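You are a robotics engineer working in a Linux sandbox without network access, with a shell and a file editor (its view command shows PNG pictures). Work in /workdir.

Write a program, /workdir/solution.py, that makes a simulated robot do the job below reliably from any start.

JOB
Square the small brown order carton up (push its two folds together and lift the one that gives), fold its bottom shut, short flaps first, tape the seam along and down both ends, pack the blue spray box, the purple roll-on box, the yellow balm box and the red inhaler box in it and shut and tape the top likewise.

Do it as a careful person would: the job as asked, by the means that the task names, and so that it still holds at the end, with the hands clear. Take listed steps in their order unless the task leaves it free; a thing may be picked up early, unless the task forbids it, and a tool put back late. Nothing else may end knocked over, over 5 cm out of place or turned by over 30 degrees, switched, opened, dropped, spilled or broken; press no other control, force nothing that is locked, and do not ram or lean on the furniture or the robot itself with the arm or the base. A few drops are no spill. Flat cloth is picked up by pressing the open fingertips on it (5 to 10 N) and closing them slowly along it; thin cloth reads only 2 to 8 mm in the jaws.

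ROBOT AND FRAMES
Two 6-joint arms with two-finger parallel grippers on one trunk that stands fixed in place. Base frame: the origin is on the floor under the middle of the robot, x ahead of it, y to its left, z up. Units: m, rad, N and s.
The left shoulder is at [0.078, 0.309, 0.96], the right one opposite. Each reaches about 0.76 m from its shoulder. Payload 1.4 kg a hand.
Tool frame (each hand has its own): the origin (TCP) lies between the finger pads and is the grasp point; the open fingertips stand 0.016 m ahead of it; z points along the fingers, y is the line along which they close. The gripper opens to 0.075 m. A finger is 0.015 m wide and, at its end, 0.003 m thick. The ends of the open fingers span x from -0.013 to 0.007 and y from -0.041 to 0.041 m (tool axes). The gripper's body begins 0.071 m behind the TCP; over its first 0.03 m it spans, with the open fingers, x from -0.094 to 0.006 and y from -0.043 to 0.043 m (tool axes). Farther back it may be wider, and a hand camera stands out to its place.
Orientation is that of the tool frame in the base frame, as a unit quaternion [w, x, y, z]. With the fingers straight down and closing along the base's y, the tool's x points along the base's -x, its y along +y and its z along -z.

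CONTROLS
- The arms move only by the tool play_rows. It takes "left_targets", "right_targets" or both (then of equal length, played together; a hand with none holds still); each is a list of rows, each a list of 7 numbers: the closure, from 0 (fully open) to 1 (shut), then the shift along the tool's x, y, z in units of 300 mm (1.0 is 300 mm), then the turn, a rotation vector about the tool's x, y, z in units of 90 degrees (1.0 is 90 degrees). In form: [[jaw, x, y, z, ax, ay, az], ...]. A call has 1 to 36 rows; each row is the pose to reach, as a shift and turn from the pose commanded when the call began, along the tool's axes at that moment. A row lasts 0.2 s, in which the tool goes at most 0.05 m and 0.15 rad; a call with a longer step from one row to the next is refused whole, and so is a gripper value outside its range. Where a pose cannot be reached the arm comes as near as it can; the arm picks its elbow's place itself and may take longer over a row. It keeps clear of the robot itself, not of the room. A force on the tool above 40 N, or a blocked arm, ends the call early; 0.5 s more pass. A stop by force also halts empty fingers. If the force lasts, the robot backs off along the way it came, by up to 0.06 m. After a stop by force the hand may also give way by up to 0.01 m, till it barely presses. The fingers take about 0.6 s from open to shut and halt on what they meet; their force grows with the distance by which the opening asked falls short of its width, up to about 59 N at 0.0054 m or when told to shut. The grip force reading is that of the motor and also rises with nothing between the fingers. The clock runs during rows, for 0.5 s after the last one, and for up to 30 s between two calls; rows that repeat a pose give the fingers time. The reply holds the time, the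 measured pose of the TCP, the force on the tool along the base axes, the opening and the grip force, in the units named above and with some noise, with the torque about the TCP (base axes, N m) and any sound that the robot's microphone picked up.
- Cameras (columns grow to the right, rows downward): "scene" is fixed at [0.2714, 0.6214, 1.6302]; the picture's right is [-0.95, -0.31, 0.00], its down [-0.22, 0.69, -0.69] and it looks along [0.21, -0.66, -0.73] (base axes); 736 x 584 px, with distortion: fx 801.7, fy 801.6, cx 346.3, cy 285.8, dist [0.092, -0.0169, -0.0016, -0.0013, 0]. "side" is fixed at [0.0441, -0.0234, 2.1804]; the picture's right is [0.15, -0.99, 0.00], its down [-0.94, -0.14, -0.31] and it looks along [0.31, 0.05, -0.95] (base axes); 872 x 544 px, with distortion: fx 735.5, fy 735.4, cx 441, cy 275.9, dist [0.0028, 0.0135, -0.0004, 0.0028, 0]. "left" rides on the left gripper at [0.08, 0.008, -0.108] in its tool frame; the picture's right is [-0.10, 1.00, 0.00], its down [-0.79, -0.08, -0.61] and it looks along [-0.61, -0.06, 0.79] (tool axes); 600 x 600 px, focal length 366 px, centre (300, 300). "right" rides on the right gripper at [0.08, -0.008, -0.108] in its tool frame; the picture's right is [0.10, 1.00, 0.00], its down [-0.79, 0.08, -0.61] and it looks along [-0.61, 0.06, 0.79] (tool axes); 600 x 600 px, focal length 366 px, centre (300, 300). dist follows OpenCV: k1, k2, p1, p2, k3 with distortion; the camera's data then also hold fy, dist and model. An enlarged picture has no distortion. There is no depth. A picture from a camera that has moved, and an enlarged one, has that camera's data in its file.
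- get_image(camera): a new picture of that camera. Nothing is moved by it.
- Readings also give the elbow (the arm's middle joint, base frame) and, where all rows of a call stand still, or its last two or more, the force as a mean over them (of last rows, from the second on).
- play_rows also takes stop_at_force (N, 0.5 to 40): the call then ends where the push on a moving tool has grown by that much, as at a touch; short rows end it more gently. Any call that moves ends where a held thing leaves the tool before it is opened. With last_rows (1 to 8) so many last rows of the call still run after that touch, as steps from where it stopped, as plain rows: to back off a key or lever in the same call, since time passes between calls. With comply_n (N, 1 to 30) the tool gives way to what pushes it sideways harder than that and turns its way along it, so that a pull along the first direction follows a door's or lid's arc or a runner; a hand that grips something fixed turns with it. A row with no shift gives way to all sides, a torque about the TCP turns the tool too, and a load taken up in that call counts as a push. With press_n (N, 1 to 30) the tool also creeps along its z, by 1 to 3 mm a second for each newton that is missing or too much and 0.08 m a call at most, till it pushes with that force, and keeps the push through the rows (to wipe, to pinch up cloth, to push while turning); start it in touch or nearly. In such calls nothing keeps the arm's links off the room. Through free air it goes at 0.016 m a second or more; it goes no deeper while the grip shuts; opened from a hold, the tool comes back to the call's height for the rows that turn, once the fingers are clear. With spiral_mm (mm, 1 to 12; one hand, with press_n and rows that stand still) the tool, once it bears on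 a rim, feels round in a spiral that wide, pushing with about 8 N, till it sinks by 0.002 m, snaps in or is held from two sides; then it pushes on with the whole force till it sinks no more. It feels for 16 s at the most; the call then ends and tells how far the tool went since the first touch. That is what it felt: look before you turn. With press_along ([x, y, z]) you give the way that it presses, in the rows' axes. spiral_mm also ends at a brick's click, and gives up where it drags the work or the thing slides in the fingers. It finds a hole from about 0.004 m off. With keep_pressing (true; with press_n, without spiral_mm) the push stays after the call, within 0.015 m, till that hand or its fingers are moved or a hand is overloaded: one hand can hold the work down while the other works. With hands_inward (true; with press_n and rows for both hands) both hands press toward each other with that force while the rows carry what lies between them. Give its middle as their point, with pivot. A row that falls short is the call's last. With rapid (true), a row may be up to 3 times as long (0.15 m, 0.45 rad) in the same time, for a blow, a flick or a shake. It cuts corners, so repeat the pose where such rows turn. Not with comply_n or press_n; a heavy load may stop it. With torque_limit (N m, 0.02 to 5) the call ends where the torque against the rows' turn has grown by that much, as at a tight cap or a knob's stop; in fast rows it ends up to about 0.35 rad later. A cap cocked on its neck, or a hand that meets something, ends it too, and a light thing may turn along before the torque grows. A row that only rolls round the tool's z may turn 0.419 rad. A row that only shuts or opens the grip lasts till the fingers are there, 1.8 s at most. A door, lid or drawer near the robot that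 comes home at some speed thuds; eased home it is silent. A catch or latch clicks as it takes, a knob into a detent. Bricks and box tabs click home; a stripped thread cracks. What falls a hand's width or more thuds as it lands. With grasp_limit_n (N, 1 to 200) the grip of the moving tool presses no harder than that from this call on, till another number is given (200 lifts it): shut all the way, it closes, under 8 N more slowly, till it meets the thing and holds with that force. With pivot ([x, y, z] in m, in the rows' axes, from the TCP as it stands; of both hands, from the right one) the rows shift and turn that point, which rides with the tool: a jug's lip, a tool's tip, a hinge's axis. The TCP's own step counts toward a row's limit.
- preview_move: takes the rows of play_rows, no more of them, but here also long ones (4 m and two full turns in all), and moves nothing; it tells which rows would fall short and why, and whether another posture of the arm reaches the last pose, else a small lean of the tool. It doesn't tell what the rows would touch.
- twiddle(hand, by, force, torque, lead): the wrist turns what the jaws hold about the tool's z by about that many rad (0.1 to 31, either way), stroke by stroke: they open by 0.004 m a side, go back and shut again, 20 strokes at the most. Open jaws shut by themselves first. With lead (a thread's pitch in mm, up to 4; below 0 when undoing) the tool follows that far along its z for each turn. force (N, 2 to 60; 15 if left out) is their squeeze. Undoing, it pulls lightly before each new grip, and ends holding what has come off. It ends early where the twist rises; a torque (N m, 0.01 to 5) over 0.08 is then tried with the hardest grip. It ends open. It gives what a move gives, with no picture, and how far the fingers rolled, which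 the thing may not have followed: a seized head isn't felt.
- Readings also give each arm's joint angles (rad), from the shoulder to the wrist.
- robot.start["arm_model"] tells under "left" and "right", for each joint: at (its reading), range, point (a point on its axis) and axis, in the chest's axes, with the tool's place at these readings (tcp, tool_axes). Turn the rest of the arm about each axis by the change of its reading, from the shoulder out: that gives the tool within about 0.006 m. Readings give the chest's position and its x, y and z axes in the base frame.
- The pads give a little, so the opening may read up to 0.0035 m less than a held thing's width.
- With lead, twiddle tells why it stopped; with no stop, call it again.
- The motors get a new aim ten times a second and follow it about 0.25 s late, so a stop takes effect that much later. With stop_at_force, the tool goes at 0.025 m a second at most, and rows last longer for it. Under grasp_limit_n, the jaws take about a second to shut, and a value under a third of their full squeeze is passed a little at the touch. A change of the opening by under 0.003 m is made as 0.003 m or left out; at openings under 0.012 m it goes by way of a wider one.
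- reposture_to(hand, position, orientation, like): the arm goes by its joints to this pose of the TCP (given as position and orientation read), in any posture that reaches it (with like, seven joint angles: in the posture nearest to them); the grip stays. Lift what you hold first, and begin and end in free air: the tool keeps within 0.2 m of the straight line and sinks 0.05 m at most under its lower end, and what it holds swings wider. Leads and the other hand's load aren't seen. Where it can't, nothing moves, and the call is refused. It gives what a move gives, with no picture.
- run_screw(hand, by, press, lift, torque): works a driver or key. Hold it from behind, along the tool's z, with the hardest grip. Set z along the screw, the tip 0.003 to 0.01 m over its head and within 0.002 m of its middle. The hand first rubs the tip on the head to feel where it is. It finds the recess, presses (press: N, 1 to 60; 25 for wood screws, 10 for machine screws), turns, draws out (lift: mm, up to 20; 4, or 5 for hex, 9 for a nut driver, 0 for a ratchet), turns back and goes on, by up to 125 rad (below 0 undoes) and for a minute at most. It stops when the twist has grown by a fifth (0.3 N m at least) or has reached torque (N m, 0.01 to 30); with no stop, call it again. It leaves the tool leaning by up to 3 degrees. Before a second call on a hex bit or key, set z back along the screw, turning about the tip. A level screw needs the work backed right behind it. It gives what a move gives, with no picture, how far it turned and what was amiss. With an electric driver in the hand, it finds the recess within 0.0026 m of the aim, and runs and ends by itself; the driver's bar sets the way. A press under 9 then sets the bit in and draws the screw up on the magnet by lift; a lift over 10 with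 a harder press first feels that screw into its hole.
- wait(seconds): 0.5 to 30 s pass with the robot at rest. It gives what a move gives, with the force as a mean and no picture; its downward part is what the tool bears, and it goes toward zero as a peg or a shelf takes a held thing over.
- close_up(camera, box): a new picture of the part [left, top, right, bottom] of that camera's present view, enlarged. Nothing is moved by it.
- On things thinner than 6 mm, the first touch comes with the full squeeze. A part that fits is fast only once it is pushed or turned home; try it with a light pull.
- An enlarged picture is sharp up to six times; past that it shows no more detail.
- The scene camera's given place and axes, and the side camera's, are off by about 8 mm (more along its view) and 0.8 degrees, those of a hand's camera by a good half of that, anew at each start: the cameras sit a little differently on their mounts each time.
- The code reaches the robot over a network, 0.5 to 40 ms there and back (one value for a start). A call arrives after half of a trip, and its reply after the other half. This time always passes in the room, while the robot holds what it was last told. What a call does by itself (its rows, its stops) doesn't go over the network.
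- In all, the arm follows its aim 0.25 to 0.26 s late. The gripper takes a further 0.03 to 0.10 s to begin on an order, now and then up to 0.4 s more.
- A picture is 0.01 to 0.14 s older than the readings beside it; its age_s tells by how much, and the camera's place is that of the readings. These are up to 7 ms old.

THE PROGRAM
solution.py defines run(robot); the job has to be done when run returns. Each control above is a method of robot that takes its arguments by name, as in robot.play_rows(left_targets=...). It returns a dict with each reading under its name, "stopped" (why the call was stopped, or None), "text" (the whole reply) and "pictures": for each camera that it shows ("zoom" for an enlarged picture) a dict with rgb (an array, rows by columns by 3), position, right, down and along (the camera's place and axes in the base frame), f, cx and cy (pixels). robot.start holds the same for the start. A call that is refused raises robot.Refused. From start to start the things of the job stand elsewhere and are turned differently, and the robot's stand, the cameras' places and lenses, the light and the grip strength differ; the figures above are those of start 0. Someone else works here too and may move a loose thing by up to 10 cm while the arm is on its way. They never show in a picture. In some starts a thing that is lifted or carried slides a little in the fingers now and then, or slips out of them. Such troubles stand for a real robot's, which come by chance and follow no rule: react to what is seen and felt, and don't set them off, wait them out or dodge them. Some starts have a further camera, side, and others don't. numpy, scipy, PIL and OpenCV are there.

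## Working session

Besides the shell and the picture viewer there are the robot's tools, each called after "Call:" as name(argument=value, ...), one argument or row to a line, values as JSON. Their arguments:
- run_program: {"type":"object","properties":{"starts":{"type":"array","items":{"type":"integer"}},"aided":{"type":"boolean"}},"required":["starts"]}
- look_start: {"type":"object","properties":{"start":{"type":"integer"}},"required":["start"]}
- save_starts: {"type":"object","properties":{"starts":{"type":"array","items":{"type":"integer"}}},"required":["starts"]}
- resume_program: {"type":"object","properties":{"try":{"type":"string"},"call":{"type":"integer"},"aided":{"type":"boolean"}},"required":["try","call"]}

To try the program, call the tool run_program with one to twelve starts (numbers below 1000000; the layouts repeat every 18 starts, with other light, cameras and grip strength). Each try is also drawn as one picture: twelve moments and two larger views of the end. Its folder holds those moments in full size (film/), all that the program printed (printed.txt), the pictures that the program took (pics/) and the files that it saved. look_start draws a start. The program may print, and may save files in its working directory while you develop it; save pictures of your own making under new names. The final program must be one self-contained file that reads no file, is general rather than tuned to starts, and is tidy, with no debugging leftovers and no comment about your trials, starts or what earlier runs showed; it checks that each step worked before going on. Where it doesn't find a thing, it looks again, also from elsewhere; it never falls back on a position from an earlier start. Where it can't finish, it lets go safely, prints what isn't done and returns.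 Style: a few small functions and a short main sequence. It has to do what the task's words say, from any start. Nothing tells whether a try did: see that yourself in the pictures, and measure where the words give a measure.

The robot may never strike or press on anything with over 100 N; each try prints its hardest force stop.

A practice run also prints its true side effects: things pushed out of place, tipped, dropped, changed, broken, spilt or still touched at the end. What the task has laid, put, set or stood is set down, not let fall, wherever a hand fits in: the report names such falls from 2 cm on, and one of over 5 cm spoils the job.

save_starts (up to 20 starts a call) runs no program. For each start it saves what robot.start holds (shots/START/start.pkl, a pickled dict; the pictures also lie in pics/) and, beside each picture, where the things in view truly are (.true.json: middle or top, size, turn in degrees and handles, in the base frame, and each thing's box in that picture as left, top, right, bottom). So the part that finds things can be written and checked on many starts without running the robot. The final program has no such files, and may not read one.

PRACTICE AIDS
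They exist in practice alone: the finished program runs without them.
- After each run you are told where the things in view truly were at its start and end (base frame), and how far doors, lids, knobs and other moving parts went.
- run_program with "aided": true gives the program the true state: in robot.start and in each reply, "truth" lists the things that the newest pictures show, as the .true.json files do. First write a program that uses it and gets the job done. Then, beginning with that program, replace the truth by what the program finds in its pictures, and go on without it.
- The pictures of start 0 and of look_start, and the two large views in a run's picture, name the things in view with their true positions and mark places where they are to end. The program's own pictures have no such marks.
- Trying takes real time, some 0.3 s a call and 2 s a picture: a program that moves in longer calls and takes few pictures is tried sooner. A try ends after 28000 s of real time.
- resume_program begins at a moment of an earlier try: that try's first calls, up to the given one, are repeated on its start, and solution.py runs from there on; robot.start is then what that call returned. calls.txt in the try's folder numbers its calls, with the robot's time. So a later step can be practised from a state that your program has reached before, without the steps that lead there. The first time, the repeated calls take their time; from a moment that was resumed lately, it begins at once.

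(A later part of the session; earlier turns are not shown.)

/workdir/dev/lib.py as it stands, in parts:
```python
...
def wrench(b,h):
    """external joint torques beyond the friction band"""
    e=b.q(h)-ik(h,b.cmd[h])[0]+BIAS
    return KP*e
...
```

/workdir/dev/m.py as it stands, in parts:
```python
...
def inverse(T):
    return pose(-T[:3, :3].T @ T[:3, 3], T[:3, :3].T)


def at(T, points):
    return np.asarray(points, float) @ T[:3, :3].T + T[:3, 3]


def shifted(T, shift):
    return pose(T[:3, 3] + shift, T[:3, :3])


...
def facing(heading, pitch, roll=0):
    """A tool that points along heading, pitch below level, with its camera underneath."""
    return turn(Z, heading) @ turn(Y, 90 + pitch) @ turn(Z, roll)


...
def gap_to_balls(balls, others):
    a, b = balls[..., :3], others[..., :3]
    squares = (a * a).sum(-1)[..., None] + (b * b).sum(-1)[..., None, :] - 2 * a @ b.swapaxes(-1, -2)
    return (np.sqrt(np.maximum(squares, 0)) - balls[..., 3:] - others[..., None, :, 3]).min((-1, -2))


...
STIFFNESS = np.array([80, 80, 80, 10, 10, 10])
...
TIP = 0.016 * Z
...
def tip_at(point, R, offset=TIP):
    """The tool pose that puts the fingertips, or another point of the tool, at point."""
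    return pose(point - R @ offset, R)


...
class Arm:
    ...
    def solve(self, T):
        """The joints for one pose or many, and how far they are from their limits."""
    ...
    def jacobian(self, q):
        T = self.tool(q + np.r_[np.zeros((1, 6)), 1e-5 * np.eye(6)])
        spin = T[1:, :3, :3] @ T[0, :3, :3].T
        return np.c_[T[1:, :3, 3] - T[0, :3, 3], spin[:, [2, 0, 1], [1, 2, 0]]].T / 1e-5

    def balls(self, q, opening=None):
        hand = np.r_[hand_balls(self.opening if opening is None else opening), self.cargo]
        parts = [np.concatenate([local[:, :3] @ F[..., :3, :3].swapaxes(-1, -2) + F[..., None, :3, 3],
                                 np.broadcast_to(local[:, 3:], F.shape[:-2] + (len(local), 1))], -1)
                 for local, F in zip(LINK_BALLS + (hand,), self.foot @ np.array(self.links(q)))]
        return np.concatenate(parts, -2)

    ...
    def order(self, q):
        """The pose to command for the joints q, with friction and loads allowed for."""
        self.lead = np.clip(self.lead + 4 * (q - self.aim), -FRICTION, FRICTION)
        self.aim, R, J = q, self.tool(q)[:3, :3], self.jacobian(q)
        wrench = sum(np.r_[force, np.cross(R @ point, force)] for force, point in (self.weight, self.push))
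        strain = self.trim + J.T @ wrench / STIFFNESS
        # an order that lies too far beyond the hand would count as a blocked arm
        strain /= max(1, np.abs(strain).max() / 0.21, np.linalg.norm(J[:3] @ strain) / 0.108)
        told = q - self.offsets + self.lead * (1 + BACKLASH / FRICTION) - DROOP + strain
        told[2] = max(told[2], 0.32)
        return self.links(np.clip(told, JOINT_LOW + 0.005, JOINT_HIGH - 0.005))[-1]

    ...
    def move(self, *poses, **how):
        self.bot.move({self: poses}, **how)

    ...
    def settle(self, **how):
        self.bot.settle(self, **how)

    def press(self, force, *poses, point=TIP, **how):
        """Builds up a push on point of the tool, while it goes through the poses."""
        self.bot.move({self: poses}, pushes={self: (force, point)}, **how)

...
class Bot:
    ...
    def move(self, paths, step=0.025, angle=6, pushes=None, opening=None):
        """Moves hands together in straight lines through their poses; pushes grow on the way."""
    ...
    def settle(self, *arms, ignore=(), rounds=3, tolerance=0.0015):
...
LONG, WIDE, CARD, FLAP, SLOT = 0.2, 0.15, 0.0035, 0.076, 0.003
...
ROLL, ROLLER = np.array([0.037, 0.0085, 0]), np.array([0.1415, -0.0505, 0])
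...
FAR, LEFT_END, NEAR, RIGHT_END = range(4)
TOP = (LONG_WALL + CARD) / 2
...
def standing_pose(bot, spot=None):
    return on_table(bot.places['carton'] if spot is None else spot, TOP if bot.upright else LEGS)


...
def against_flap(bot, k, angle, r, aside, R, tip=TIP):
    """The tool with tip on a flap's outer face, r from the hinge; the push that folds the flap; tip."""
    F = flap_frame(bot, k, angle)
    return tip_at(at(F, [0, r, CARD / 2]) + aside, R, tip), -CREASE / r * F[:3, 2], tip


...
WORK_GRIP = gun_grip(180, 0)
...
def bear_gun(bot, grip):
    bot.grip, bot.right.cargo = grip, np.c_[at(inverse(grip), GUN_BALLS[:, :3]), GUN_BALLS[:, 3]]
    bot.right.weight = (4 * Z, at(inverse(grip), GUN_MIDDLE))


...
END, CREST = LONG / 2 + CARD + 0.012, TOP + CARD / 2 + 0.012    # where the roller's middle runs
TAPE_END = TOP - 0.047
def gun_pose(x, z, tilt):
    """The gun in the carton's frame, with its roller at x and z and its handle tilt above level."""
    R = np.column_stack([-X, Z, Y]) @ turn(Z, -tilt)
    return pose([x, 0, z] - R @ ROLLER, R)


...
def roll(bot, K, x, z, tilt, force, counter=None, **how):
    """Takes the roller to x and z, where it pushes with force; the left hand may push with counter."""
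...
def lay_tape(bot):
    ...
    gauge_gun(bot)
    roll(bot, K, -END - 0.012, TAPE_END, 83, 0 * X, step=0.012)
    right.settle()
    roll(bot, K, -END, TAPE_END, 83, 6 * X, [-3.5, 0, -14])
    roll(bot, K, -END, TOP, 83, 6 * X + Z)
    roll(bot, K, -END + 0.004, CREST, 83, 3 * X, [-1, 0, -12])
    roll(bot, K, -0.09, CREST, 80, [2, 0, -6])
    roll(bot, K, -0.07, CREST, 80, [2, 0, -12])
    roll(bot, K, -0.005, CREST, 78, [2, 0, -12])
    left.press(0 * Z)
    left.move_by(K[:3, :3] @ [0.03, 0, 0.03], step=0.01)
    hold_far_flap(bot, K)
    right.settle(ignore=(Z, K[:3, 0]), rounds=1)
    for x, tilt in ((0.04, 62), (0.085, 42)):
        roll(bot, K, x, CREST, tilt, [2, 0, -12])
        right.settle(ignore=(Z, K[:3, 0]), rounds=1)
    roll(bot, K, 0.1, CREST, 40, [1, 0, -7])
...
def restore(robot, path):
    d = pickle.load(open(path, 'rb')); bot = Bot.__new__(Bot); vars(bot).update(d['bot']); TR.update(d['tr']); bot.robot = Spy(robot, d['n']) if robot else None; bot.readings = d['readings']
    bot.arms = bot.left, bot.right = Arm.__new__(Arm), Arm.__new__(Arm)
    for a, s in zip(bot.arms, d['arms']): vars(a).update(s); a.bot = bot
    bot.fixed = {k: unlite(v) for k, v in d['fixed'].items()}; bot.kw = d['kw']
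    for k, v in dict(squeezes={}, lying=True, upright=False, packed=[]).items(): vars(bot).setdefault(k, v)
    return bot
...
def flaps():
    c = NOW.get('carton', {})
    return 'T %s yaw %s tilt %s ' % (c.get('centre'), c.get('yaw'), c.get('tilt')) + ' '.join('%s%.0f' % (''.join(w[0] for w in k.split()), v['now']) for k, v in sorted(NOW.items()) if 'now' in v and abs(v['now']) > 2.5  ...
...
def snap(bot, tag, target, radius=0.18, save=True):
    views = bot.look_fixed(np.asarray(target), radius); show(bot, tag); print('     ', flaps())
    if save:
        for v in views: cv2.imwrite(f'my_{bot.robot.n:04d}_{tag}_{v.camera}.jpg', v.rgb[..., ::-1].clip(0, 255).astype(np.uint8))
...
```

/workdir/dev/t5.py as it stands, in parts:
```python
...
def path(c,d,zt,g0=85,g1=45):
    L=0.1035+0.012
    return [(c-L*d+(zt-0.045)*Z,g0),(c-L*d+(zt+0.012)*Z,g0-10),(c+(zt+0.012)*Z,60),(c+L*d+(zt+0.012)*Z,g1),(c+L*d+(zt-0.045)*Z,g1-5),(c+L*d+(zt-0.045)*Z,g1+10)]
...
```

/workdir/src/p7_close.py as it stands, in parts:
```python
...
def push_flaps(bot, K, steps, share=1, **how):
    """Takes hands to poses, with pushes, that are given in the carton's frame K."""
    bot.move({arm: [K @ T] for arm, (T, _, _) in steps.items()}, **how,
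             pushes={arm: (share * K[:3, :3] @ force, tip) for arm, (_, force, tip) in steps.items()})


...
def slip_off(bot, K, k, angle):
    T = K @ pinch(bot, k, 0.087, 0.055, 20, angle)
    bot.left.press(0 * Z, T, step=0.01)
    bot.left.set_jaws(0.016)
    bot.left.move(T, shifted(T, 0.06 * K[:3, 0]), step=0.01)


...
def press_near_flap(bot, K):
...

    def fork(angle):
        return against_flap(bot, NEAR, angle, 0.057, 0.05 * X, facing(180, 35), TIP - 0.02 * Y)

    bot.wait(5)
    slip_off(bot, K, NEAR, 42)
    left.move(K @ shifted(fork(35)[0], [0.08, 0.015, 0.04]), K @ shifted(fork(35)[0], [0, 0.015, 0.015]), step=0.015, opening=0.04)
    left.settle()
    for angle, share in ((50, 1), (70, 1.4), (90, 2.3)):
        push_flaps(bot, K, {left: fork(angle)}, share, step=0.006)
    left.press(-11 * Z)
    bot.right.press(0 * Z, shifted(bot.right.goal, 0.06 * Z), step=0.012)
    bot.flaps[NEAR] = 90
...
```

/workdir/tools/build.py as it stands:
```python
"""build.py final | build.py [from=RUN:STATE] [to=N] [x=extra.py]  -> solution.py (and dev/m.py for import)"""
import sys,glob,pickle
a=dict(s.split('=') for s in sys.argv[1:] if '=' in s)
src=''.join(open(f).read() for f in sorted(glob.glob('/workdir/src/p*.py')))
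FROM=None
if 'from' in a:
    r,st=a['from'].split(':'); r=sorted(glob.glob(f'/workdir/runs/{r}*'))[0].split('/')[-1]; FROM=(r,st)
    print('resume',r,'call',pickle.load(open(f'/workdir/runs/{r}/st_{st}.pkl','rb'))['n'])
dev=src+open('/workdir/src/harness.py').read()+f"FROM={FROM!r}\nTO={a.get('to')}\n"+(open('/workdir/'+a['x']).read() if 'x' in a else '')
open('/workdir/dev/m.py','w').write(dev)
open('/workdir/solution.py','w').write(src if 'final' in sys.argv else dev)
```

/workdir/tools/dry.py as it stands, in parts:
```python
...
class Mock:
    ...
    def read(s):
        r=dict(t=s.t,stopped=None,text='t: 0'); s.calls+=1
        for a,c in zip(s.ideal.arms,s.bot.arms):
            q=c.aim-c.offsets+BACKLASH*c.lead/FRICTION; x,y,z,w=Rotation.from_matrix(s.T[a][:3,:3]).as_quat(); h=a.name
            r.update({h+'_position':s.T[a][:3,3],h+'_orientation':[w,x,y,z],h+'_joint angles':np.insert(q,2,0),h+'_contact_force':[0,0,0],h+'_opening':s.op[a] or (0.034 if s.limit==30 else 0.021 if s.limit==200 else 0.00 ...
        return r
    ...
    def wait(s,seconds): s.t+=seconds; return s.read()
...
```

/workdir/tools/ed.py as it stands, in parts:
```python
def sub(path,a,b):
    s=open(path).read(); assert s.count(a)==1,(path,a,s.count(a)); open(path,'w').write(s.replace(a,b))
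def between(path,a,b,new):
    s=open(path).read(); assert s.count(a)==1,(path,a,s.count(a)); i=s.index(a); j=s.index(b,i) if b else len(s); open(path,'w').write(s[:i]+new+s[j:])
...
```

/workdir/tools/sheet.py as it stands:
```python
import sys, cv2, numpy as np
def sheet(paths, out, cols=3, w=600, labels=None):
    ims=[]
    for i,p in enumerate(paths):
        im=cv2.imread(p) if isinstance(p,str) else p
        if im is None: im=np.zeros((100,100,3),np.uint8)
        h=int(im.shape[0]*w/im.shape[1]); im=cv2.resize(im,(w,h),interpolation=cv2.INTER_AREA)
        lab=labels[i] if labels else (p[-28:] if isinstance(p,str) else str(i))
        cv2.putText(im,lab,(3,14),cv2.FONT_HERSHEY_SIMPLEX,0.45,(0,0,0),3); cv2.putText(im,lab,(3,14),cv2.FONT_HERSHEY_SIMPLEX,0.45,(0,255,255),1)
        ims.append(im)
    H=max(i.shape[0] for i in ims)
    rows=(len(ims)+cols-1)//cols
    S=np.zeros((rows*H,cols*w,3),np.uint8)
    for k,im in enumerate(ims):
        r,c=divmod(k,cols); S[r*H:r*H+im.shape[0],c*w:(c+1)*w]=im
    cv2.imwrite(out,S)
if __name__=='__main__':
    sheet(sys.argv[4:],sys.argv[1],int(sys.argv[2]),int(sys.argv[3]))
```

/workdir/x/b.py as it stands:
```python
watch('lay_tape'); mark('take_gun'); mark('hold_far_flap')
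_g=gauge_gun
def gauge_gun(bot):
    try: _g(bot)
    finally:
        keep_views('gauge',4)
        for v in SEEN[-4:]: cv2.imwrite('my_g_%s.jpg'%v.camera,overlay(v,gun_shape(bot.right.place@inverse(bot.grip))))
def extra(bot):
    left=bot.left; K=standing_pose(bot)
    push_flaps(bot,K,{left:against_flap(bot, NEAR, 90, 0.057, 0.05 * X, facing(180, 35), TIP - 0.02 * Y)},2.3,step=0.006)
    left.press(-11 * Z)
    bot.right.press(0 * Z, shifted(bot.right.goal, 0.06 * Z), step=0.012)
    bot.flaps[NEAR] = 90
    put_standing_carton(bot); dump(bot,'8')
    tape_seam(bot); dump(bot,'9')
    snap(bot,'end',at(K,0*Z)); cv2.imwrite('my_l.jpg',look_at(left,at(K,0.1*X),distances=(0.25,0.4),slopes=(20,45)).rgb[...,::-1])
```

Call:
resume_program(
  try="077_start9",
  call=592,
  aided=true,
)

```text
start 9: the program ran to its end; ended at 967 s after 170 calls; force stops 0; side effects: order carton back bottom is still touched; picture: runs/083_start9/film.png
truly, at the start (base frame, m): small brown order carton middle [0.42, -0.299, 0.742], turned -81.0 degrees; blue spray box middle [0.293, 0.153, 0.757], turned 174.0 degrees; small brown order carton inside top [0.374, -0.307, 0.818], turned -81.0 degrees; purple roll-on box middle [0.425, 0.077, 0.757], turned 27.0 degrees; yellow balm box middle [0.375, -0.021, 0.781], turned 0.0 degrees; red inhaler box middle [0.44, -0.103, 0.757], turned 162.0 degrees; small brown order carton left bottom flap middle [0.33, -0.289, 0.748], turned to 0.0 degrees (shut 90.0, open 0.0); small brown order carton front bottom flap middle [0.33, -0.314, 0.742], turned to 0.0 degrees (shut 90.0, open 0.0); small brown order carton left wall middle [0.416, -0.275, 0.748], turned to 2.0 degrees (shut 90.0, open 0.0); small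 brown order carton left top flap middle [0.502, -0.261, 0.748], turned to 0.0 degrees (shut 90.0, open 0.0); small brown order carton back bottom flap middle [0.354, -0.462, 0.751], turned to 0.0 degrees (shut 90.0, open 0.0); small brown order carton front top flap middle [0.51, -0.285, 0.742], turned to 0.0 degrees (shut 90.0, open 0.0); brown gift tray middle [0.5, 0.35, 0.755], turned -90.0 degrees; small brown order carton back wall middle [0.444, -0.447, 0.751], turned to 178.0 degrees (shut 90.0, open 0.0); small brown order carton right bottom flap middle [0.362, -0.486, 0.744], turned to -0.0 degrees (shut 90.0, open 0.0); small brown order carton right wall middle [0.448, -0.472, 0.744], turned to 2.0 degrees (shut 90.0, open 0.0)
truly, at the end (base frame, m): small brown order carton middle [0.327, -0.223, 0.869], turned -51.0 degrees; blue spray box middle [0.64, -0.341, 0.781], turned 0.0 degrees; small brown order carton inside top [0.386, -0.174, 0.916], turned -51.0 degrees; purple roll-on box middle [0.64, -0.414, 0.781], turned 1.0 degrees; yellow balm box middle [0.645, -0.55, 0.781], turned 0.0 degrees; red inhaler box middle [0.642, -0.48, 0.781], turned 1.0 degrees; small brown order carton back bottom flap middle [0.416, -0.148, 0.929], turned to 79.2 degrees (shut 90.0, open 0.0); small brown order carton right bottom flap middle [0.426, -0.223, 0.919], turned to 88.9 degrees (shut 90.0, open 0.0); small brown order carton front bottom flap middle [0.348, -0.205, 0.949], turned to 45.8 degrees (shut 90.0, open 0.0); small brown order carton back wall middle [0.445, -0.125, 0.869], turned to 89.7 degrees (shut 90.0, open 0.0); small brown order carton right wall middle [0.45, -0.252, 0.869], turned to 90.3 degrees (shut 90.0, open 0.0); small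 brown order carton left bottom flap middle [0.345, -0.124, 0.919], turned to 89.1 degrees (shut 90.0, open 0.0); small brown order carton left wall middle [0.321, -0.095, 0.869], turned to 90.3 degrees (shut 90.0, open 0.0); small brown order carton right top flap middle [0.45, -0.252, 0.782], turned to 0.0 degrees (shut 90.0, open 0.0); small brown order carton back top flap middle [0.444, -0.125, 0.778], turned to 2.2 degrees (shut 90.0, open 0.0); small brown order carton left top flap middle [0.321, -0.095, 0.782], turned to 0.0 degrees (shut 90.0, open 0.0)
truly, parts that move: small brown order carton left bottom flap turns from 90 (shut) to 0 (open) degrees: 0 at the start, 0 to 89.9 on the way, 89.1 at the end; small brown order carton front bottom flap turns from 90 (shut) to 0 (open) degrees: 0 at the start, 0 to 76.3 on the way, 45.8 at the end; small brown order carton left wall turns from 90 (shut) to 0 (open) degrees: 2 at the start, 2 to 91.2 on the way, 90.3 at the end; small brown order carton left top flap turns from 90 (shut) to 0 (open) degrees: 0 at the start, 0 to 0 on the way, 0 at the end; small brown order carton back bottom flap turns from 90 (shut) to 0 (open) degrees: 0 at the start, 0 to 90.2 on the way, 79.2 at the end; small brown order carton front top flap turns from 90 (shut) to 0 (open) degrees: 0 at the start, 0 to 0.6 on the way, 0.6 at the end; small brown order carton back wall turns from 90 (shut) to 0 (open) degrees: 178 at the start, 88.8 to 178 on the way, 89.7 at the end; small brown order carton right bottom flap turns from 90 (shut) to 0 (open) degrees: -0 at the start, -0 to 89.9 on the way, 88.9 at the end
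   NOTE 627 ['stopped in row 4 (left hand): the arm was blocked (hand on something outside); the commanded pose is now the measured one']
pitch 55 JUMP BLOCK 29.0 gap 183 ang 0.591 dq [ 0.002  0.175  0.096  0.319 -0.003  0.006] F [0.8 0.4 1.9] 
   last ok 28.0 gap 162 ang 0.527 dq [-0.002  0.153  0.084  0.289 -0.005  0.011] F [-0.2  1.  29.5]
  df 0.5 ok 30.5 gap 167 ang 0.548 dq [-0.005  0.159  0.085  0.305  0.023 -0.015] F [-2.5  0.2 32.5] | last 30.5 gap 167 ang 0.548 dq [-0.005  0.159  0.085  0.305  0.023 -0.015] F [-2.5  0.2 32.5]
    same (True, '30.5 gap 167 ang 0.548 dq [-0.005  0.159  0.085  0.305  0.023 -0.015] F [-3.4  0.3 30.7]')
    less (True, '28.5 gap 157 ang 0.511 dq [-0.006  0.15   0.079  0.282  0.021 -0.015] F [-2.9  0.9 28.9]')
    side (True, '28.5 gap 156 ang 0.507 dq [-0.026  0.151  0.077  0.281  0.044 -0.044] F [-4.9 -2.5 28.6]')
   NOTE 644 ['stopped in row 4 (left hand): the arm was blocked (hand on something outside); the commanded pose is now the measured one']
  df 1 ok 30.0 gap 163 ang 0.527 dq [-0.006  0.159  0.082  0.286  0.01  -0.017] F [-4.2  0.5 31.1] | last 30.0 gap 163 ang 0.527 dq [-0.006  0.159  0.082  0.286  0.01  -0.017] F [-4.2  0.5 31.1]
  df 1.5 ok 30.5 gap 164 ang 0.533 dq [-0.006  0.161  0.084  0.289  0.012 -0.012] F [-4.7  0.8 31.3] | last 30.5 gap 164 ang 0.533 dq [-0.006  0.161  0.084  0.289  0.012 -0.012] F [-4.7  0.8 31.3]
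  df 2.5 ok 28.5 gap 154 ang 0.497 dq [-0.006  0.151  0.077  0.268  0.014 -0.012] F [-3.3  0.2 29.6] | last 28.5 gap 154 ang 0.497 dq [-0.006  0.151  0.077  0.268  0.014 -0.012] F [-3.3  0.2 29.6]
   NOTE 670 ["left hand out of reach, approached as far as the arm can: row 2 (row 2: the arm would meet the robot's body; short by 0.016 m and 0.052 rad)"]
pitch 30 JUMP BLOCK 11.0 gap 94 ang 0.331 dq [ 0.014  0.075  0.008  0.245 -0.029 -0.007] F [0.4 0.6 1.2] 
   last ok 10.0 gap 81 ang 0.285 dq [ 0.01   0.066  0.006  0.211 -0.024 -0.009] F [ 0.2  6.4 17.3]
   NOTE 707 ['stopped in row 1 (left hand): the arm was blocked (hand on something outside); the commanded pose is now the measured one']
   NOTE 713 ['stopped in row 4 (left hand): the arm was blocked (hand on something outside); the commanded pose is now the measured one']
pitch 68 JUMP BLOCK 29.0 gap 172 ang 0.460 dq [-0.004  0.205  0.102  0.153 -0.01  -0.014] F [ 0.1 -0.7  1.7] 
   last ok 28.0 gap 151 ang 0.402 dq [-0.004  0.175  0.098  0.129 -0.01  -0.011] F [-3.1  0.5 27. ]
```

```bash
cd /workdir && cat > /tmp/t.py <<'EOF'
import sys; sys.path.insert(0,'/workdir/dev')
from m import *
bot=restore(None,'/workdir/runs/077_start9/st_fail.pkl'); left,right=bot.arms
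K=standing_pose(bot); print(bot.places['carton'])
def gap(arm,T,F,point=TIP):
    q,room=arm.solve(T); J=arm.jacobian(q); R=T[:3,:3]; s=J.T@np.r_[F,np.cross(R@point,F)]/STIFFNESS
    return np.linalg.norm(J[:3]@s)*1000, room, q
RB=right.balls(right.aim)
for pitch in (35,45,50,55,60,65):
  for hd in (180,200):
    T,f,tip=against_flap(bot, NEAR, 90, 0.057, 0.05 * X, facing(hd, pitch), TIP - 0.02 * Y); T=K@T
    g,room,q=gap(left,T,-12*Z); g2=gap(left,T,K[:3,:3]@[-3.5,0,-14])[0]
    B=left.balls(q,0.04)
    out=[]
    bear_gun(bot,WORK_GRIP); right.opening=0.024
    for x,z,t in ((-END,TAPE_END,83),(-0.07,CREST,80),(-0.005,CREST,78)):
        qr=right.solve(K@gun_pose(x,z,t)@WORK_GRIP)[0]; out.append(gap_to_balls(B,right.balls(qr)))
    print(pitch,hd,'gap12 %.0f gap14 %.0f room %.2f'%(g,g2,room),'vs right presser %.3f'%gap_to_balls(B,RB),'vs gun',np.round(out,3))
for x,z,t,F in ((-END,TAPE_END,83,6*X),(-0.07,CREST,80,[2,0,-12]),(-0.005,CREST,78,[2,0,-12]),(0.085,CREST,42,[2,0,-12]),(END,TAPE_END,38,[-6,0,-2])):
    T=K@gun_pose(x,z,t)@WORK_GRIP; q=right.solve(T)[0]; J=right.jacobian(q); R=T[:3,:3]
    w=sum(np.r_[f,np.cross(R@p,f)] for f,p in (right.weight,(K[:3,:3]@F,at(inverse(WORK_GRIP),ROLLER))))
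    s=J.T@w/STIFFNESS; print(x,t,'gap %.0f'%(1000*np.linalg.norm(J[:3]@s)),'F %.1f'%np.linalg.norm(w[:3]),s.round(2))
for x, heading, pitch in itertools.product((0.01, -0.05), (135, 105), (60,45, 35, 25)):
    T=K @ tip_at([x, -0.052, TOP + CARD / 2], facing(heading, pitch)); g,room,q=gap(left,T,-12*Z); B=left.balls(q,0.016)
    out=[gap_to_balls(B,right.balls(right.solve(K@gun_pose(*p)@WORK_GRIP)[0])) for p in ((0, CREST, 78), (0.085, CREST, 42), (END, TOP, 40), (END, TAPE_END, 38))]
    print(x,heading,pitch,'gap %.0f room %.2f'%(g,room),np.round(out,3))
EOF
python3 /tmp/t.py
```

```text
[  0.381  -0.176 130.236]
35 180 gap12 116 gap14 113 room 1.20 vs right presser 0.043 vs gun [0.141 0.11  0.046]
35 200 gap12 103 gap14 100 room 1.09 vs right presser 0.058 vs gun [0.135 0.106 0.043]
45 180 gap12 101 gap14 95 room 1.13 vs right presser 0.024 vs gun [0.123 0.091 0.027]
45 200 gap12 92 gap14 86 room 1.02 vs right presser 0.041 vs gun [0.12  0.08  0.013]
50 180 gap12 92 gap14 85 room 0.90 vs right presser 0.014 vs gun [0.115 0.078 0.009]
50 200 gap12 85 gap14 78 room 0.82 vs right presser 0.032 vs gun [0.112 0.065 0.   ]
55 180 gap12 83 gap14 76 room 0.68 vs right presser 0.005 vs gun [ 0.106  0.06  -0.009]
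55 200 gap12 78 gap14 70 room 0.62 vs right presser 0.023 vs gun [ 0.097  0.051 -0.015]
60 180 gap12 75 gap14 67 room 0.45 vs right presser -0.004 vs gun [ 0.09   0.042 -0.027]
60 200 gap12 70 gap14 63 room 0.42 vs right presser 0.013 vs gun [ 0.083  0.038 -0.03 ]
65 180 gap12 66 gap14 60 room 0.23 vs right presser -0.013 vs gun [ 0.073  0.025 -0.043]
65 200 gap12 63 gap14 57 room 0.22 vs right presser 0.002 vs gun [ 0.069  0.024 -0.041]
-0.1155 83 gap 34 F 7.2 [ 0.02 -0.01 -0.    0.05 -0.1   0.14]
-0.07 80 gap 70 F 8.2 [ 0.01  0.03  0.05  0.18 -0.03  0.05]
-0.005 78 gap 79 F 8.2 [ 0.01  0.03  0.05  0.2  -0.03  0.06]
0.085 42 gap 34 F 8.2 [ 0.01  0.02  0.03  0.04 -0.03  0.19]
0.1155 38 gap 31 F 6.3 [-0.02 -0.    0.01  0.05  0.1  -0.12]
0.01 135 60 gap 66 room -0.13 [-0.013  0.017  0.015  0.013]
0.01 135 45 gap 85 room 0.35 [0.007 0.02  0.041 0.048]
0.01 135 35 gap 93 room 0.67 [0.026 0.022 0.044 0.049]
0.01 135 25 gap 97 room 0.64 [0.03  0.03  0.045 0.05 ]
0.01 105 60 gap 51 room -0.55 [ 0.009 -0.016  0.008  0.018]
0.01 105 45 gap 61 room -0.42 [0.02  0.011 0.028 0.039]
0.01 105 35 gap 67 room -0.36 [0.034 0.025 0.044 0.051]
0.01 105 25 gap 72 room -0.31 [0.039 0.032 0.056 0.059]
-0.05 135 60 gap 68 room -0.68 [-0.011  0.018  0.014  0.012]
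-0.05 135 45 gap 89 room -0.20 [-0.009  0.038  0.031  0.028]
-0.05 135 35 gap 102 room 0.12 [0.007 0.043 0.04  0.037]
-0.05 135 25 gap 108 room 0.43 [0.019 0.054 0.047 0.056]
-0.05 105 60 gap 53 room -1.11 [ 0.005 -0.009  0.016  0.017]
-0.05 105 45 gap 63 room -0.97 [0.015 0.01  0.032 0.035]
-0.05 105 35 gap 69 room -0.89 [0.024 0.023 0.045 0.047]
-0.05 105 25 gap 75 room -0.84 [0.026 0.031 0.058 0.059]
```

```bash
cd /workdir && python3 - <<'EOF'
import sys; sys.path.insert(0,'tools'); from ed import *
sub(p2,"strain /= max(1, np.abs(strain).max() / 0.21, np.linalg.norm(J[:3] @ strain) / 0.108)",
 "strain /= max(1, (np.linalg.norm(J[:3] @ strain) - 0.0033 * np.linalg.norm(wrench[:3])) / 0.052)")
sub(p2,"# an order that lies too far beyond the hand would count as a blocked arm","# an order that lies too far beyond the hand for its force would count as a blocked arm")
between(p7,"    def fork(angle):","    bot.right.press(0 * Z, shifted(bot.right.goal, 0.06 * Z), step=0.012)\n    bot.flaps[NEAR]",'''    def fork(angle):
        return against_flap(bot, NEAR, angle, 0.057, 0.066 * X, facing(195, np.interp(angle, (35, 90), (35, 52))), TIP - 0.02 * Y)

    bot.wait(5)
    slip_off(bot, K, NEAR, 42)
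    left.move(K @ shifted(fork(35)[0], [0.07, 0.015, 0.04]), K @ shifted(fork(35)[0], [0, 0.015, 0.015]), step=0.015, opening=0.04)
    left.settle()
    for angle, share in ((50, 1), (70, 1.4), (90, 2.3)):
        push_flaps(bot, K, {left: fork(angle)}, share, step=0.006)
    left.press(-12 * Z)
''')
sub(p8,"roll(bot, K, -0.005, CREST, 78, [2, 0, -12])","roll(bot, K, -0.01, CREST, 78, [2, 0, -12])")
s=open('x/b.py').read()
s=s.replace("""    push_flaps(bot,K,{left:against_flap(bot, NEAR, 90, 0.057, 0.05 * X, facing(180, 35), TIP - 0.02 * Y)},2.3,step=0.006)
    left.press(-11 * Z)
""","""    def fork(angle):
        return against_flap(bot, NEAR, angle, 0.057, 0.066 * X, facing(195, np.interp(angle, (35, 90), (35, 52))), TIP - 0.02 * Y)
    left.move(shifted(left.goal,0.04*Z),K @ shifted(fork(35)[0], [0, 0.015, 0.015]), step=0.01); left.settle()
    for angle, share in ((50, 1), (70, 1.4), (90, 2.3)):
        push_flaps(bot, K, {left: fork(angle)}, share, step=0.006)
    left.press(-12 * Z); snap(bot,'held',at(K,0*Z))
""")
open('x/b.py','w').write(s)
EOF
cat tools/ed.py; grep -n "def press_near_flap" -A22 src/p7_close.py; python3 tools/build.py from=077_start9:fail x=x/b.py && python3 tools/dry.py 9 | tail -4
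```

```text
def sub(path,a,b):
    s=open(path).read(); assert s.count(a)==1,(path,a,s.count(a)); open(path,'w').write(s.replace(a,b))
def between(path,a,b,new):
    s=open(path).read(); assert s.count(a)==1,(path,a,s.count(a)); i=s.index(a); j=s.index(b,i) if b else len(s); open(path,'w').write(s[:i]+new+s[j:])
import glob
def _p(k): return (glob.glob(f'/workdir/src/p{k}*.py') or [None])[0]
p1,p2,p3,p4,p5,p6,p7,p8,p9=[_p(k) for k in range(1,10)]; H='/workdir/src/harness.py'
276:def press_near_flap(bot, K):
277-    """One left finger folds the near flap flat, and the other one lands on the far flap."""
278-    left = bot.left
279-
280-    def fork(angle):
281-        return against_flap(bot, NEAR, angle, 0.057, 0.066 * X, facing(195, np.interp(angle, (35, 90), (35, 52))), TIP - 0.02 * Y)
282-
283-    bot.wait(5)
284-    slip_off(bot, K, NEAR, 42)
285-    left.move(K @ shifted(fork(35)[0], [0.07, 0.015, 0.04]), K @ shifted(fork(35)[0], [0, 0.015, 0.015]), step=0.015, opening=0.04)
286-    left.settle()
287-    for angle, share in ((50, 1), (70, 1.4), (90, 2.3)):
288-        push_flaps(bot, K, {left: fork(angle)}, share, step=0.006)
289-    left.press(-12 * Z)
290-    bot.right.press(0 * Z, shifted(bot.right.goal, 0.06 * Z), step=0.012)
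291-    bot.flaps[NEAR] = 90
292-    put_standing_carton(bot)
293-
294-
295-def fold_flaps(bot):
296-    """Shuts the upper end, short flaps first; the left hand keeps holding it."""
297-    centre_carton(bot)
298-    true_up(bot)
resume 077_start9 call 592

t=108 calls=45 {'arms': (0.019, ['roll:2127']), 'trunkL': (0.041, ['lay_tape:2175']), 'trunkR': (-0.007, ['lay_tape:2176']), 'roomL': (0.641, ['lay_tape:2176']), 'roomR': (0.093, ['lay_gun_down:2046'])}[ WARN:0@3.343] global loadsave.cpp:1063 imwrite_ Unsupported depth image for selected encoder is fallbacked to CV_8U.
```

Call:
resume_program(
  try="077_start9",
  call=592,
  aided=true,
)

```text
start 9: the program ran to its end; ended at 901 s after 99 calls; force stops 0; side effects: none; picture: runs/084_start9/film.png
truly, at the start (base frame, m): small brown order carton middle [0.42, -0.299, 0.742], turned -81.0 degrees; blue spray box middle [0.293, 0.153, 0.757], turned 174.0 degrees; small brown order carton inside top [0.374, -0.307, 0.818], turned -81.0 degrees; purple roll-on box middle [0.425, 0.077, 0.757], turned 27.0 degrees; yellow balm box middle [0.375, -0.021, 0.781], turned 0.0 degrees; red inhaler box middle [0.44, -0.103, 0.757], turned 162.0 degrees; small brown order carton left bottom flap middle [0.33, -0.289, 0.748], turned to 0.0 degrees (shut 90.0, open 0.0); small brown order carton front bottom flap middle [0.33, -0.314, 0.742], turned to 0.0 degrees (shut 90.0, open 0.0); small brown order carton left wall middle [0.416, -0.275, 0.748], turned to 2.0 degrees (shut 90.0, open 0.0); small brown order carton left top flap middle [0.502, -0.261, 0.748], turned to 0.0 degrees (shut 90.0, open 0.0); small brown order carton back bottom flap middle [0.354, -0.462, 0.751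], turned to 0.0 degrees (shut 90.0, open 0.0); small brown order carton front top flap middle [0.51, -0.285, 0.742], turned to 0.0 degrees (shut 90.0, open 0.0); brown gift tray middle [0.5, 0.35, 0.755], turned -90.0 degrees; small brown order carton back wall middle [0.444, -0.447, 0.751], turned to 178.0 degrees (shut 90.0, open 0.0); small brown order carton right bottom flap middle [0.362, -0.486, 0.744], turned to -0.0 degrees (shut 90.0, open 0.0); small brown order carton right wall middle [0.448, -0.472, 0.744], turned to 2.0 degrees (shut 90.0, open 0.0)
truly, at the end (base frame, m): small brown order carton middle [0.327, -0.228, 0.869], turned -50.0 degrees; blue spray box middle [0.64, -0.341, 0.781], turned 0.0 degrees; small brown order carton inside top [0.386, -0.179, 0.916], turned -50.0 degrees; purple roll-on box middle [0.64, -0.414, 0.781], turned 1.0 degrees; yellow balm box middle [0.645, -0.55, 0.781], turned 0.0 degrees; red inhaler box middle [0.642, -0.48, 0.781], turned 1.0 degrees; red tape gun middle [0.46, -0.67, 0.769], turned 8.0 degrees; small brown order carton left bottom flap middle [0.344, -0.128, 0.918], turned to 90.0 degrees (shut 90.0, open 0.0); small brown order carton left wall middle [0.319, -0.1, 0.869], turned to 91.2 degrees (shut 90.0, open 0.0); small brown order carton back bottom flap middle [0.413, -0.151, 0.922], turned to 90.3 degrees (shut 90.0, open 0.0); small brown order carton back wall middle [0.442, -0.126, 0.869], turned to 88.8 degrees (shut 90.0, open 0.0); small brown order carton front bottom flap middle [0.356, -0.204, 0.922], turned to 90.2 degrees (shut 90.0, open 0.0); small brown order carton left top flap middle [0.319, -0.1, 0.782], turned to 0.0 degrees (shut 90.0, open 0.0); small brown order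 carton right bottom flap middle [0.425, -0.226, 0.918], turned to 90.0 degrees (shut 90.0, open 0.0); small brown order carton back top flap middle [0.441, -0.127, 0.778], turned to 1.8 degrees (shut 90.0, open 0.0); small brown order carton front top flap middle [0.327, -0.228, 0.778], turned to 0.1 degrees (shut 90.0, open 0.0)
truly, parts that move: small brown order carton left bottom flap turns from 90 (shut) to 0 (open) degrees: 0 at the start, 0 to 90 on the way, 90 at the end; small brown order carton front bottom flap turns from 90 (shut) to 0 (open) degrees: 0 at the start, 0 to 90.3 on the way, 90.2 at the end; small brown order carton left wall turns from 90 (shut) to 0 (open) degrees: 2 at the start, 2 to 91.2 on the way, 91.2 at the end; small brown order carton left top flap turns from 90 (shut) to 0 (open) degrees: 0 at the start, 0 to 0 on the way, 0 at the end; small brown order carton back bottom flap turns from 90 (shut) to 0 (open) degrees: 0 at the start, 0 to 90.3 on the way, 90.3 at the end; small brown order carton front top flap turns from 90 (shut) to 0 (open) degrees: 0 at the start, 0 to 0.8 on the way, 0.1 at the end; small brown order carton back wall turns from 90 (shut) to 0 (open) degrees: 178 at the start, 88.8 to 178 on the way, 88.8 at the end; small brown order carton right bottom flap turns from 90 (shut) to 0 (open) degrees: -0 at the start, -0 to 90 on the way, 90 at the end
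2161 l[5 1 -0] r[4 10 -2] c[-2 -2 -0] 90 bbf90 btf3 fbf90 lbf90 lw91 rbf90 roller true[-5 8 -2] own[-6 10 -2] g78 h7
645 lay_tape_2162 l[3 0 2] r[4 10 -2] c[-2 -2 -0] 90 bbf90 btf3 fbf90 lbf90 lw91 rbf90 roller true[-6 9 -2] own[-6 10 -2] g78 h7
647 lay_tape_2163 l[-3 1 0] r[4 11 -3] c[-2 -2 -0] 90 bbf90 btf3 fbf90 lbf90 lw91 rbf90 roller true[-5 8 -2] own[-6 11 -3] g78 h7
650 lay_tape_2164 l[1 -1 2] r[4 11 -2] c[-2 -2 -0] 90 bbf90 btf3 fbf90 lbf90 lw91 rbf90 rw91 roller true[-6 9 -2] own[-6 11 -2] g78 h7
654 lay_tape_2164 l[-1 2 -1] r[4 11 -2] c[-3 -2 -0] 90 bbf90 btf3 fbf90 lbf90 lw91 rbf90 rw91 roller true[-5 7 -2] own[-6 11 -2] g78 h7
== state c654 call 654 t=850
657 lay_tape_2167 l[-1 1 -1] r[-9 12 -3] c[-2 -3 -0] 90 bbf90 btf3 fbf90 lbf90 lw91 rbf90 rw91 roller true[30 9 -3] own[31 12 -3] g59 h9
660 lay_tape_2167 l[-2 1 -1] r[-19  8 -4] c[-2 -3 -0] 90 bbf90 btf3 fbf90 lbf90 lw91 rbf90 rw91 roller true[61 5 -3] own[66 8 -4] g33 h11
662 lay_tape_2169 l[-2 1 -1] r[-21  9 -2] c[-2 -3 -0] 90 bbf90 btf3 fbf90 lbf90 lw91 rbf90 rw91 roller true[76 4 -3] own[79 9 -2] g31 h12
664 lay_tape_2170 l[-2 1 -1] r[-31 10  9] c[-2 -3 -0] 90 bbf90 btf3 fbf90 lbf90 lw91 rbf90 rw91 roller true[80 8 -3] own[82 10 -0] g29 h12
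   NOTE 665 ['heard: snap']
666 lay_tape_2171 l[0 5 -1] r[-65 33 23] c[-2 -3 -0] 90 bbf90 btf3 fbf90 lbf90 lw91 rbf90 rw91 roller true[49 27 -2] own[51 33 1] g21 h12
668 lay_tape_2172 l[1 4 -1] r[-79 32 59] c[-2 -3 -0] 90 bbf90 btf3 fbf90 lbf90 lw91 rbf90 rw91 roller true[35 29 -3] own[36 32 -2] g13 h12
670 lay_tape_2173 l[1 4 -2] r[-66 18 58] c[-2 -3 -0] 90 bbf90 btf3 fbf90 lbf90 lw91 rbf90 rw91 roller true[46 18 -3] own[50 18 -2] g15 h12
672 lay_tape_2174 l[0 4 -1] r[-29  2 10] c[-2 -3 -0] 90 bbf90 btf3 fbf90 lbf90 lw91 rbf90 rw91 roller true[140  1 -54] own[142  2 -50] g36 h13
674 lay_tape_2175 l[-2 4 4] r[-29  2 11] c[-2 -3 -0] 90 bbf90 btf3 fbf90 lbf90 lw91 rbf90 rw91 roller true[140  1 -54] own[141  2 -50] g36 h13
676 lay_tape_2176 l[-1 2 -6] r[-21  1 10] c[-2 -1 -0] 90 bbf90 fbf90 lbf90 lw91 rbf90 rw91 roller true[149  2  5] own[149  1  9] g38 h13
   NOTE 677 ['heard: snap']
  687 gun at [ 0.456 -0.67   8.57 ] err [-4.  0.  1.]
== state 9 call 687 t=898
689 end l e[-1 -2 -2][-1 0 -1] F[ 1 -1 -2] op16.5 | r e[ 9 2 -7][ 1 -2 -0] F[-1 0 -2] op44.9
      T [0.327, -0.228, 0.869] yaw -50.0 tilt 90 bbf90 fbf90 lbf90 lw91 rbf90 rw91
[ WARN:0@106.057] global loadsave.cpp:1063 imwrite_ Unsupported depth image for selected encoder is fallbacked to CV_8U.
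```

```bash
cd /workdir && head -50 runs/084_start9/printed.txt | cut -c1-200 | sed 's/90 bbf90//; s/fbf90 lbf90//'; ls runs/084_start9/; python3 tools/sheet.py v/a.png 3 520 runs/084_start9/my_g_*.jpg runs/084_start9/my_l.jpg runs/084_start9/my_0689*
```

```text
602 held l e[-4 3 -0][ 1 1 -0] F[-4 4 13] op39.6 | r e[-6 -1 -0][0 1 0] F[0 0 1] op0.0
      T [0.328, -0.227, 0.869] yaw -50.0 tilt  btf3  lw91 rbf90 rw91
== state 8 call 603 t=788
  608 gun at [ 0.446 -0.672 10.736] err [-3. -1.  1.]
== state c617 call 617 t=809
  622 carton [  0.382  -0.176 130.078] fold 92 [90. 97. 91. 89.] err [-3.  0.  0.]   btf3  lw91 rbf90 q 0.68 [130, 101, 88]
  626 gauge [ 3. -0. -0.] [-0.  -0.3 -1.4]  roller true[-150.   -8.   53.] own[-151.   -6.   54.] g82
628 lay_tape_2154 l[5 1 -0] r[1 -10 27] c[-2 -2 -0]  btf3  lw91 rbf90 roller true[-121 -14 -34] own[-127 -10 -33] g85 h0
633 lay_tape_2156 l[5 2 -0] r[1 1 -2] c[-2 -2 -0]  btf3  lw91 rbf90 roller true[-116  -2 -63] own[-114  1 -62] g84 h1
635 lay_tape_2157 l[4 2 0] r[7 1 5] c[-2 -2 -0]  btf3  lw91 rbf90 roller true[-110  -2  -8] own[-109  1  -8] g84 h3
637 lay_tape_2158 l[5 2 0] r[41 7 -1] c[-2 -2 -0]  btf3  lw91 rbf90 roller true[-66  1 -2] own[-70  7 -1] g90 h4
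639 lay_tape_2159 l[4 2 0] r[22 7 -2] c[-2 -2 -0]  btf3  lw91 rbf90 roller true[-65  1 -2] own[-68  7 -2] g84 h4
641 lay_tape_2160 l[4 2 -0] r[11 9 -3] c[-2 -2 -0]  btf3  lw91 rbf90 roller true[-57  5 -2] own[-59  9 -3] g82 h4
643 lay_tape_2161 l[5 1 -0] r[4 10 -2] c[-2 -2 -0]  btf3  lw91 rbf90 roller true[-5 8 -2] own[-6 10 -2] g78 h7
645 lay_tape_2162 l[3 0 2] r[4 10 -2] c[-2 -2 -0]  btf3  lw91 rbf90 roller true[-6 9 -2] own[-6 10 -2] g78 h7
647 lay_tape_2163 l[-3 1 0] r[4 11 -3] c[-2 -2 -0]  btf3  lw91 rbf90 roller true[-5 8 -2] own[-6 11 -3] g78 h7
650 lay_tape_2164 l[1 -1 2] r[4 11 -2] c[-2 -2 -0]  btf3  lw91 rbf90 rw91 roller true[-6 9 -2] own[-6 11 -2] g78 h7
654 lay_tape_2164 l[-1 2 -1] r[4 11 -2] c[-3 -2 -0]  btf3  lw91 rbf90 rw91 roller true[-5 7 -2] own[-6 11 -2] g78 h7
== state c654 call 654 t=850
657 lay_tape_2167 l[-1 1 -1] r[-9 12 -3] c[-2 -3 -0]  btf3  lw91 rbf90 rw91 roller true[30 9 -3] own[31 12 -3] g59 h9
660 lay_tape_2167 l[-2 1 -1] r[-19  8 -4] c[-2 -3 -0]  btf3  lw91 rbf90 rw91 roller true[61 5 -3] own[66 8 -4] g33 h11
662 lay_tape_2169 l[-2 1 -1] r[-21  9 -2] c[-2 -3 -0]  btf3  lw91 rbf90 rw91 roller true[76 4 -3] own[79 9 -2] g31 h12
664 lay_tape_2170 l[-2 1 -1] r[-31 10  9] c[-2 -3 -0]  btf3  lw91 rbf90 rw91 roller true[80 8 -3] own[82 10 -0] g29 h12
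   NOTE 665 ['heard: snap']
666 lay_tape_2171 l[0 5 -1] r[-65 33 23] c[-2 -3 -0]  btf3  lw91 rbf90 rw91 roller true[49 27 -2] own[51 33 1] g21 h12
668 lay_tape_2172 l[1 4 -1] r[-79 32 59] c[-2 -3 -0]  btf3  lw91 rbf90 rw91 roller true[35 29 -3] own[36 32 -2] g13 h12
670 lay_tape_2173 l[1 4 -2] r[-66 18 58] c[-2 -3 -0]  btf3  lw91 rbf90 rw91 roller true[46 18 -3] own[50 18 -2] g15 h12
672 lay_tape_2174 l[0 4 -1] r[-29  2 10] c[-2 -3 -0]  btf3  lw91 rbf90 rw91 roller true[140  1 -54] own[142  2 -50] g36 h13
674 lay_tape_2175 l[-2 4 4] r[-29  2 11] c[-2 -3 -0]  btf3  lw91 rbf90 rw91 roller true[140  1 -54] own[141  2 -50] g36 h13
676 lay_tape_2176 l[-1 2 -6] r[-21  1 10] c[-2 -1 -0]   lw91 rbf90 rw91 roller true[149  2  5] own[149  1  9] g38 h13
   NOTE 677 ['heard: snap']
  687 gun at [ 0.456 -0.67   8.57 ] err [-4.  0.  1.]
== state 9 call 687 t=898
689 end l e[-1 -2 -2][-1 0 -1] F[ 1 -1 -2] op16.5 | r e[ 9 2 -7][ 1 -2 -0] F[-1 0 -2] op44.9
      T [0.327, -0.228, 0.869] yaw -50.0 tilt   lw91 rbf90 rw91
[ WARN:0@106.057] global loadsave.cpp:1063 imwrite_ Unsupported depth image for selected encoder is fallbacked to CV_8U.
calls.txt
film
film.png
my_0602_held_scene.jpg
my_0602_held_side.jpg
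my_0628_lay_tape_2154.jpg
my_0633_lay_tape_2156.jpg
my_0635_lay_tape_2157.jpg
my_0637_lay_tape_2158.jpg
my_0639_lay_tape_2159.jpg
my_0641_lay_tape_2160.jpg
my_0643_lay_tape_2161.jpg
my_0645_lay_tape_2162.jpg
my_0647_lay_tape_2163.jpg
my_0650_lay_tape_2164.jpg
my_0654_lay_tape_2164.jpg
my_0657_lay_tape_2167.jpg
my_0660_lay_tape_2167.jpg
my_0662_lay_tape_2169.jpg
my_0664_lay_tape_2170.jpg
my_0666_lay_tape_2171.jpg
my_0668_lay_tape_2172.jpg
my_0670_lay_tape_2173.jpg
my_0672_lay_tape_2174.jpg
my_0674_lay_tape_2175.jpg
my_0676_lay_tape_2176.jpg
my_0689_end_scene.jpg
my_0689_end_side.jpg
my_g_left.jpg
my_g_right.jpg
my_g_scene.jpg
my_g_side.jpg
my_l.jpg
pics
printed.txt
solution.py
st_8.pkl
st_9.pkl
st_c617.pkl
st_c654.pkl
views_gauge.pkl
```

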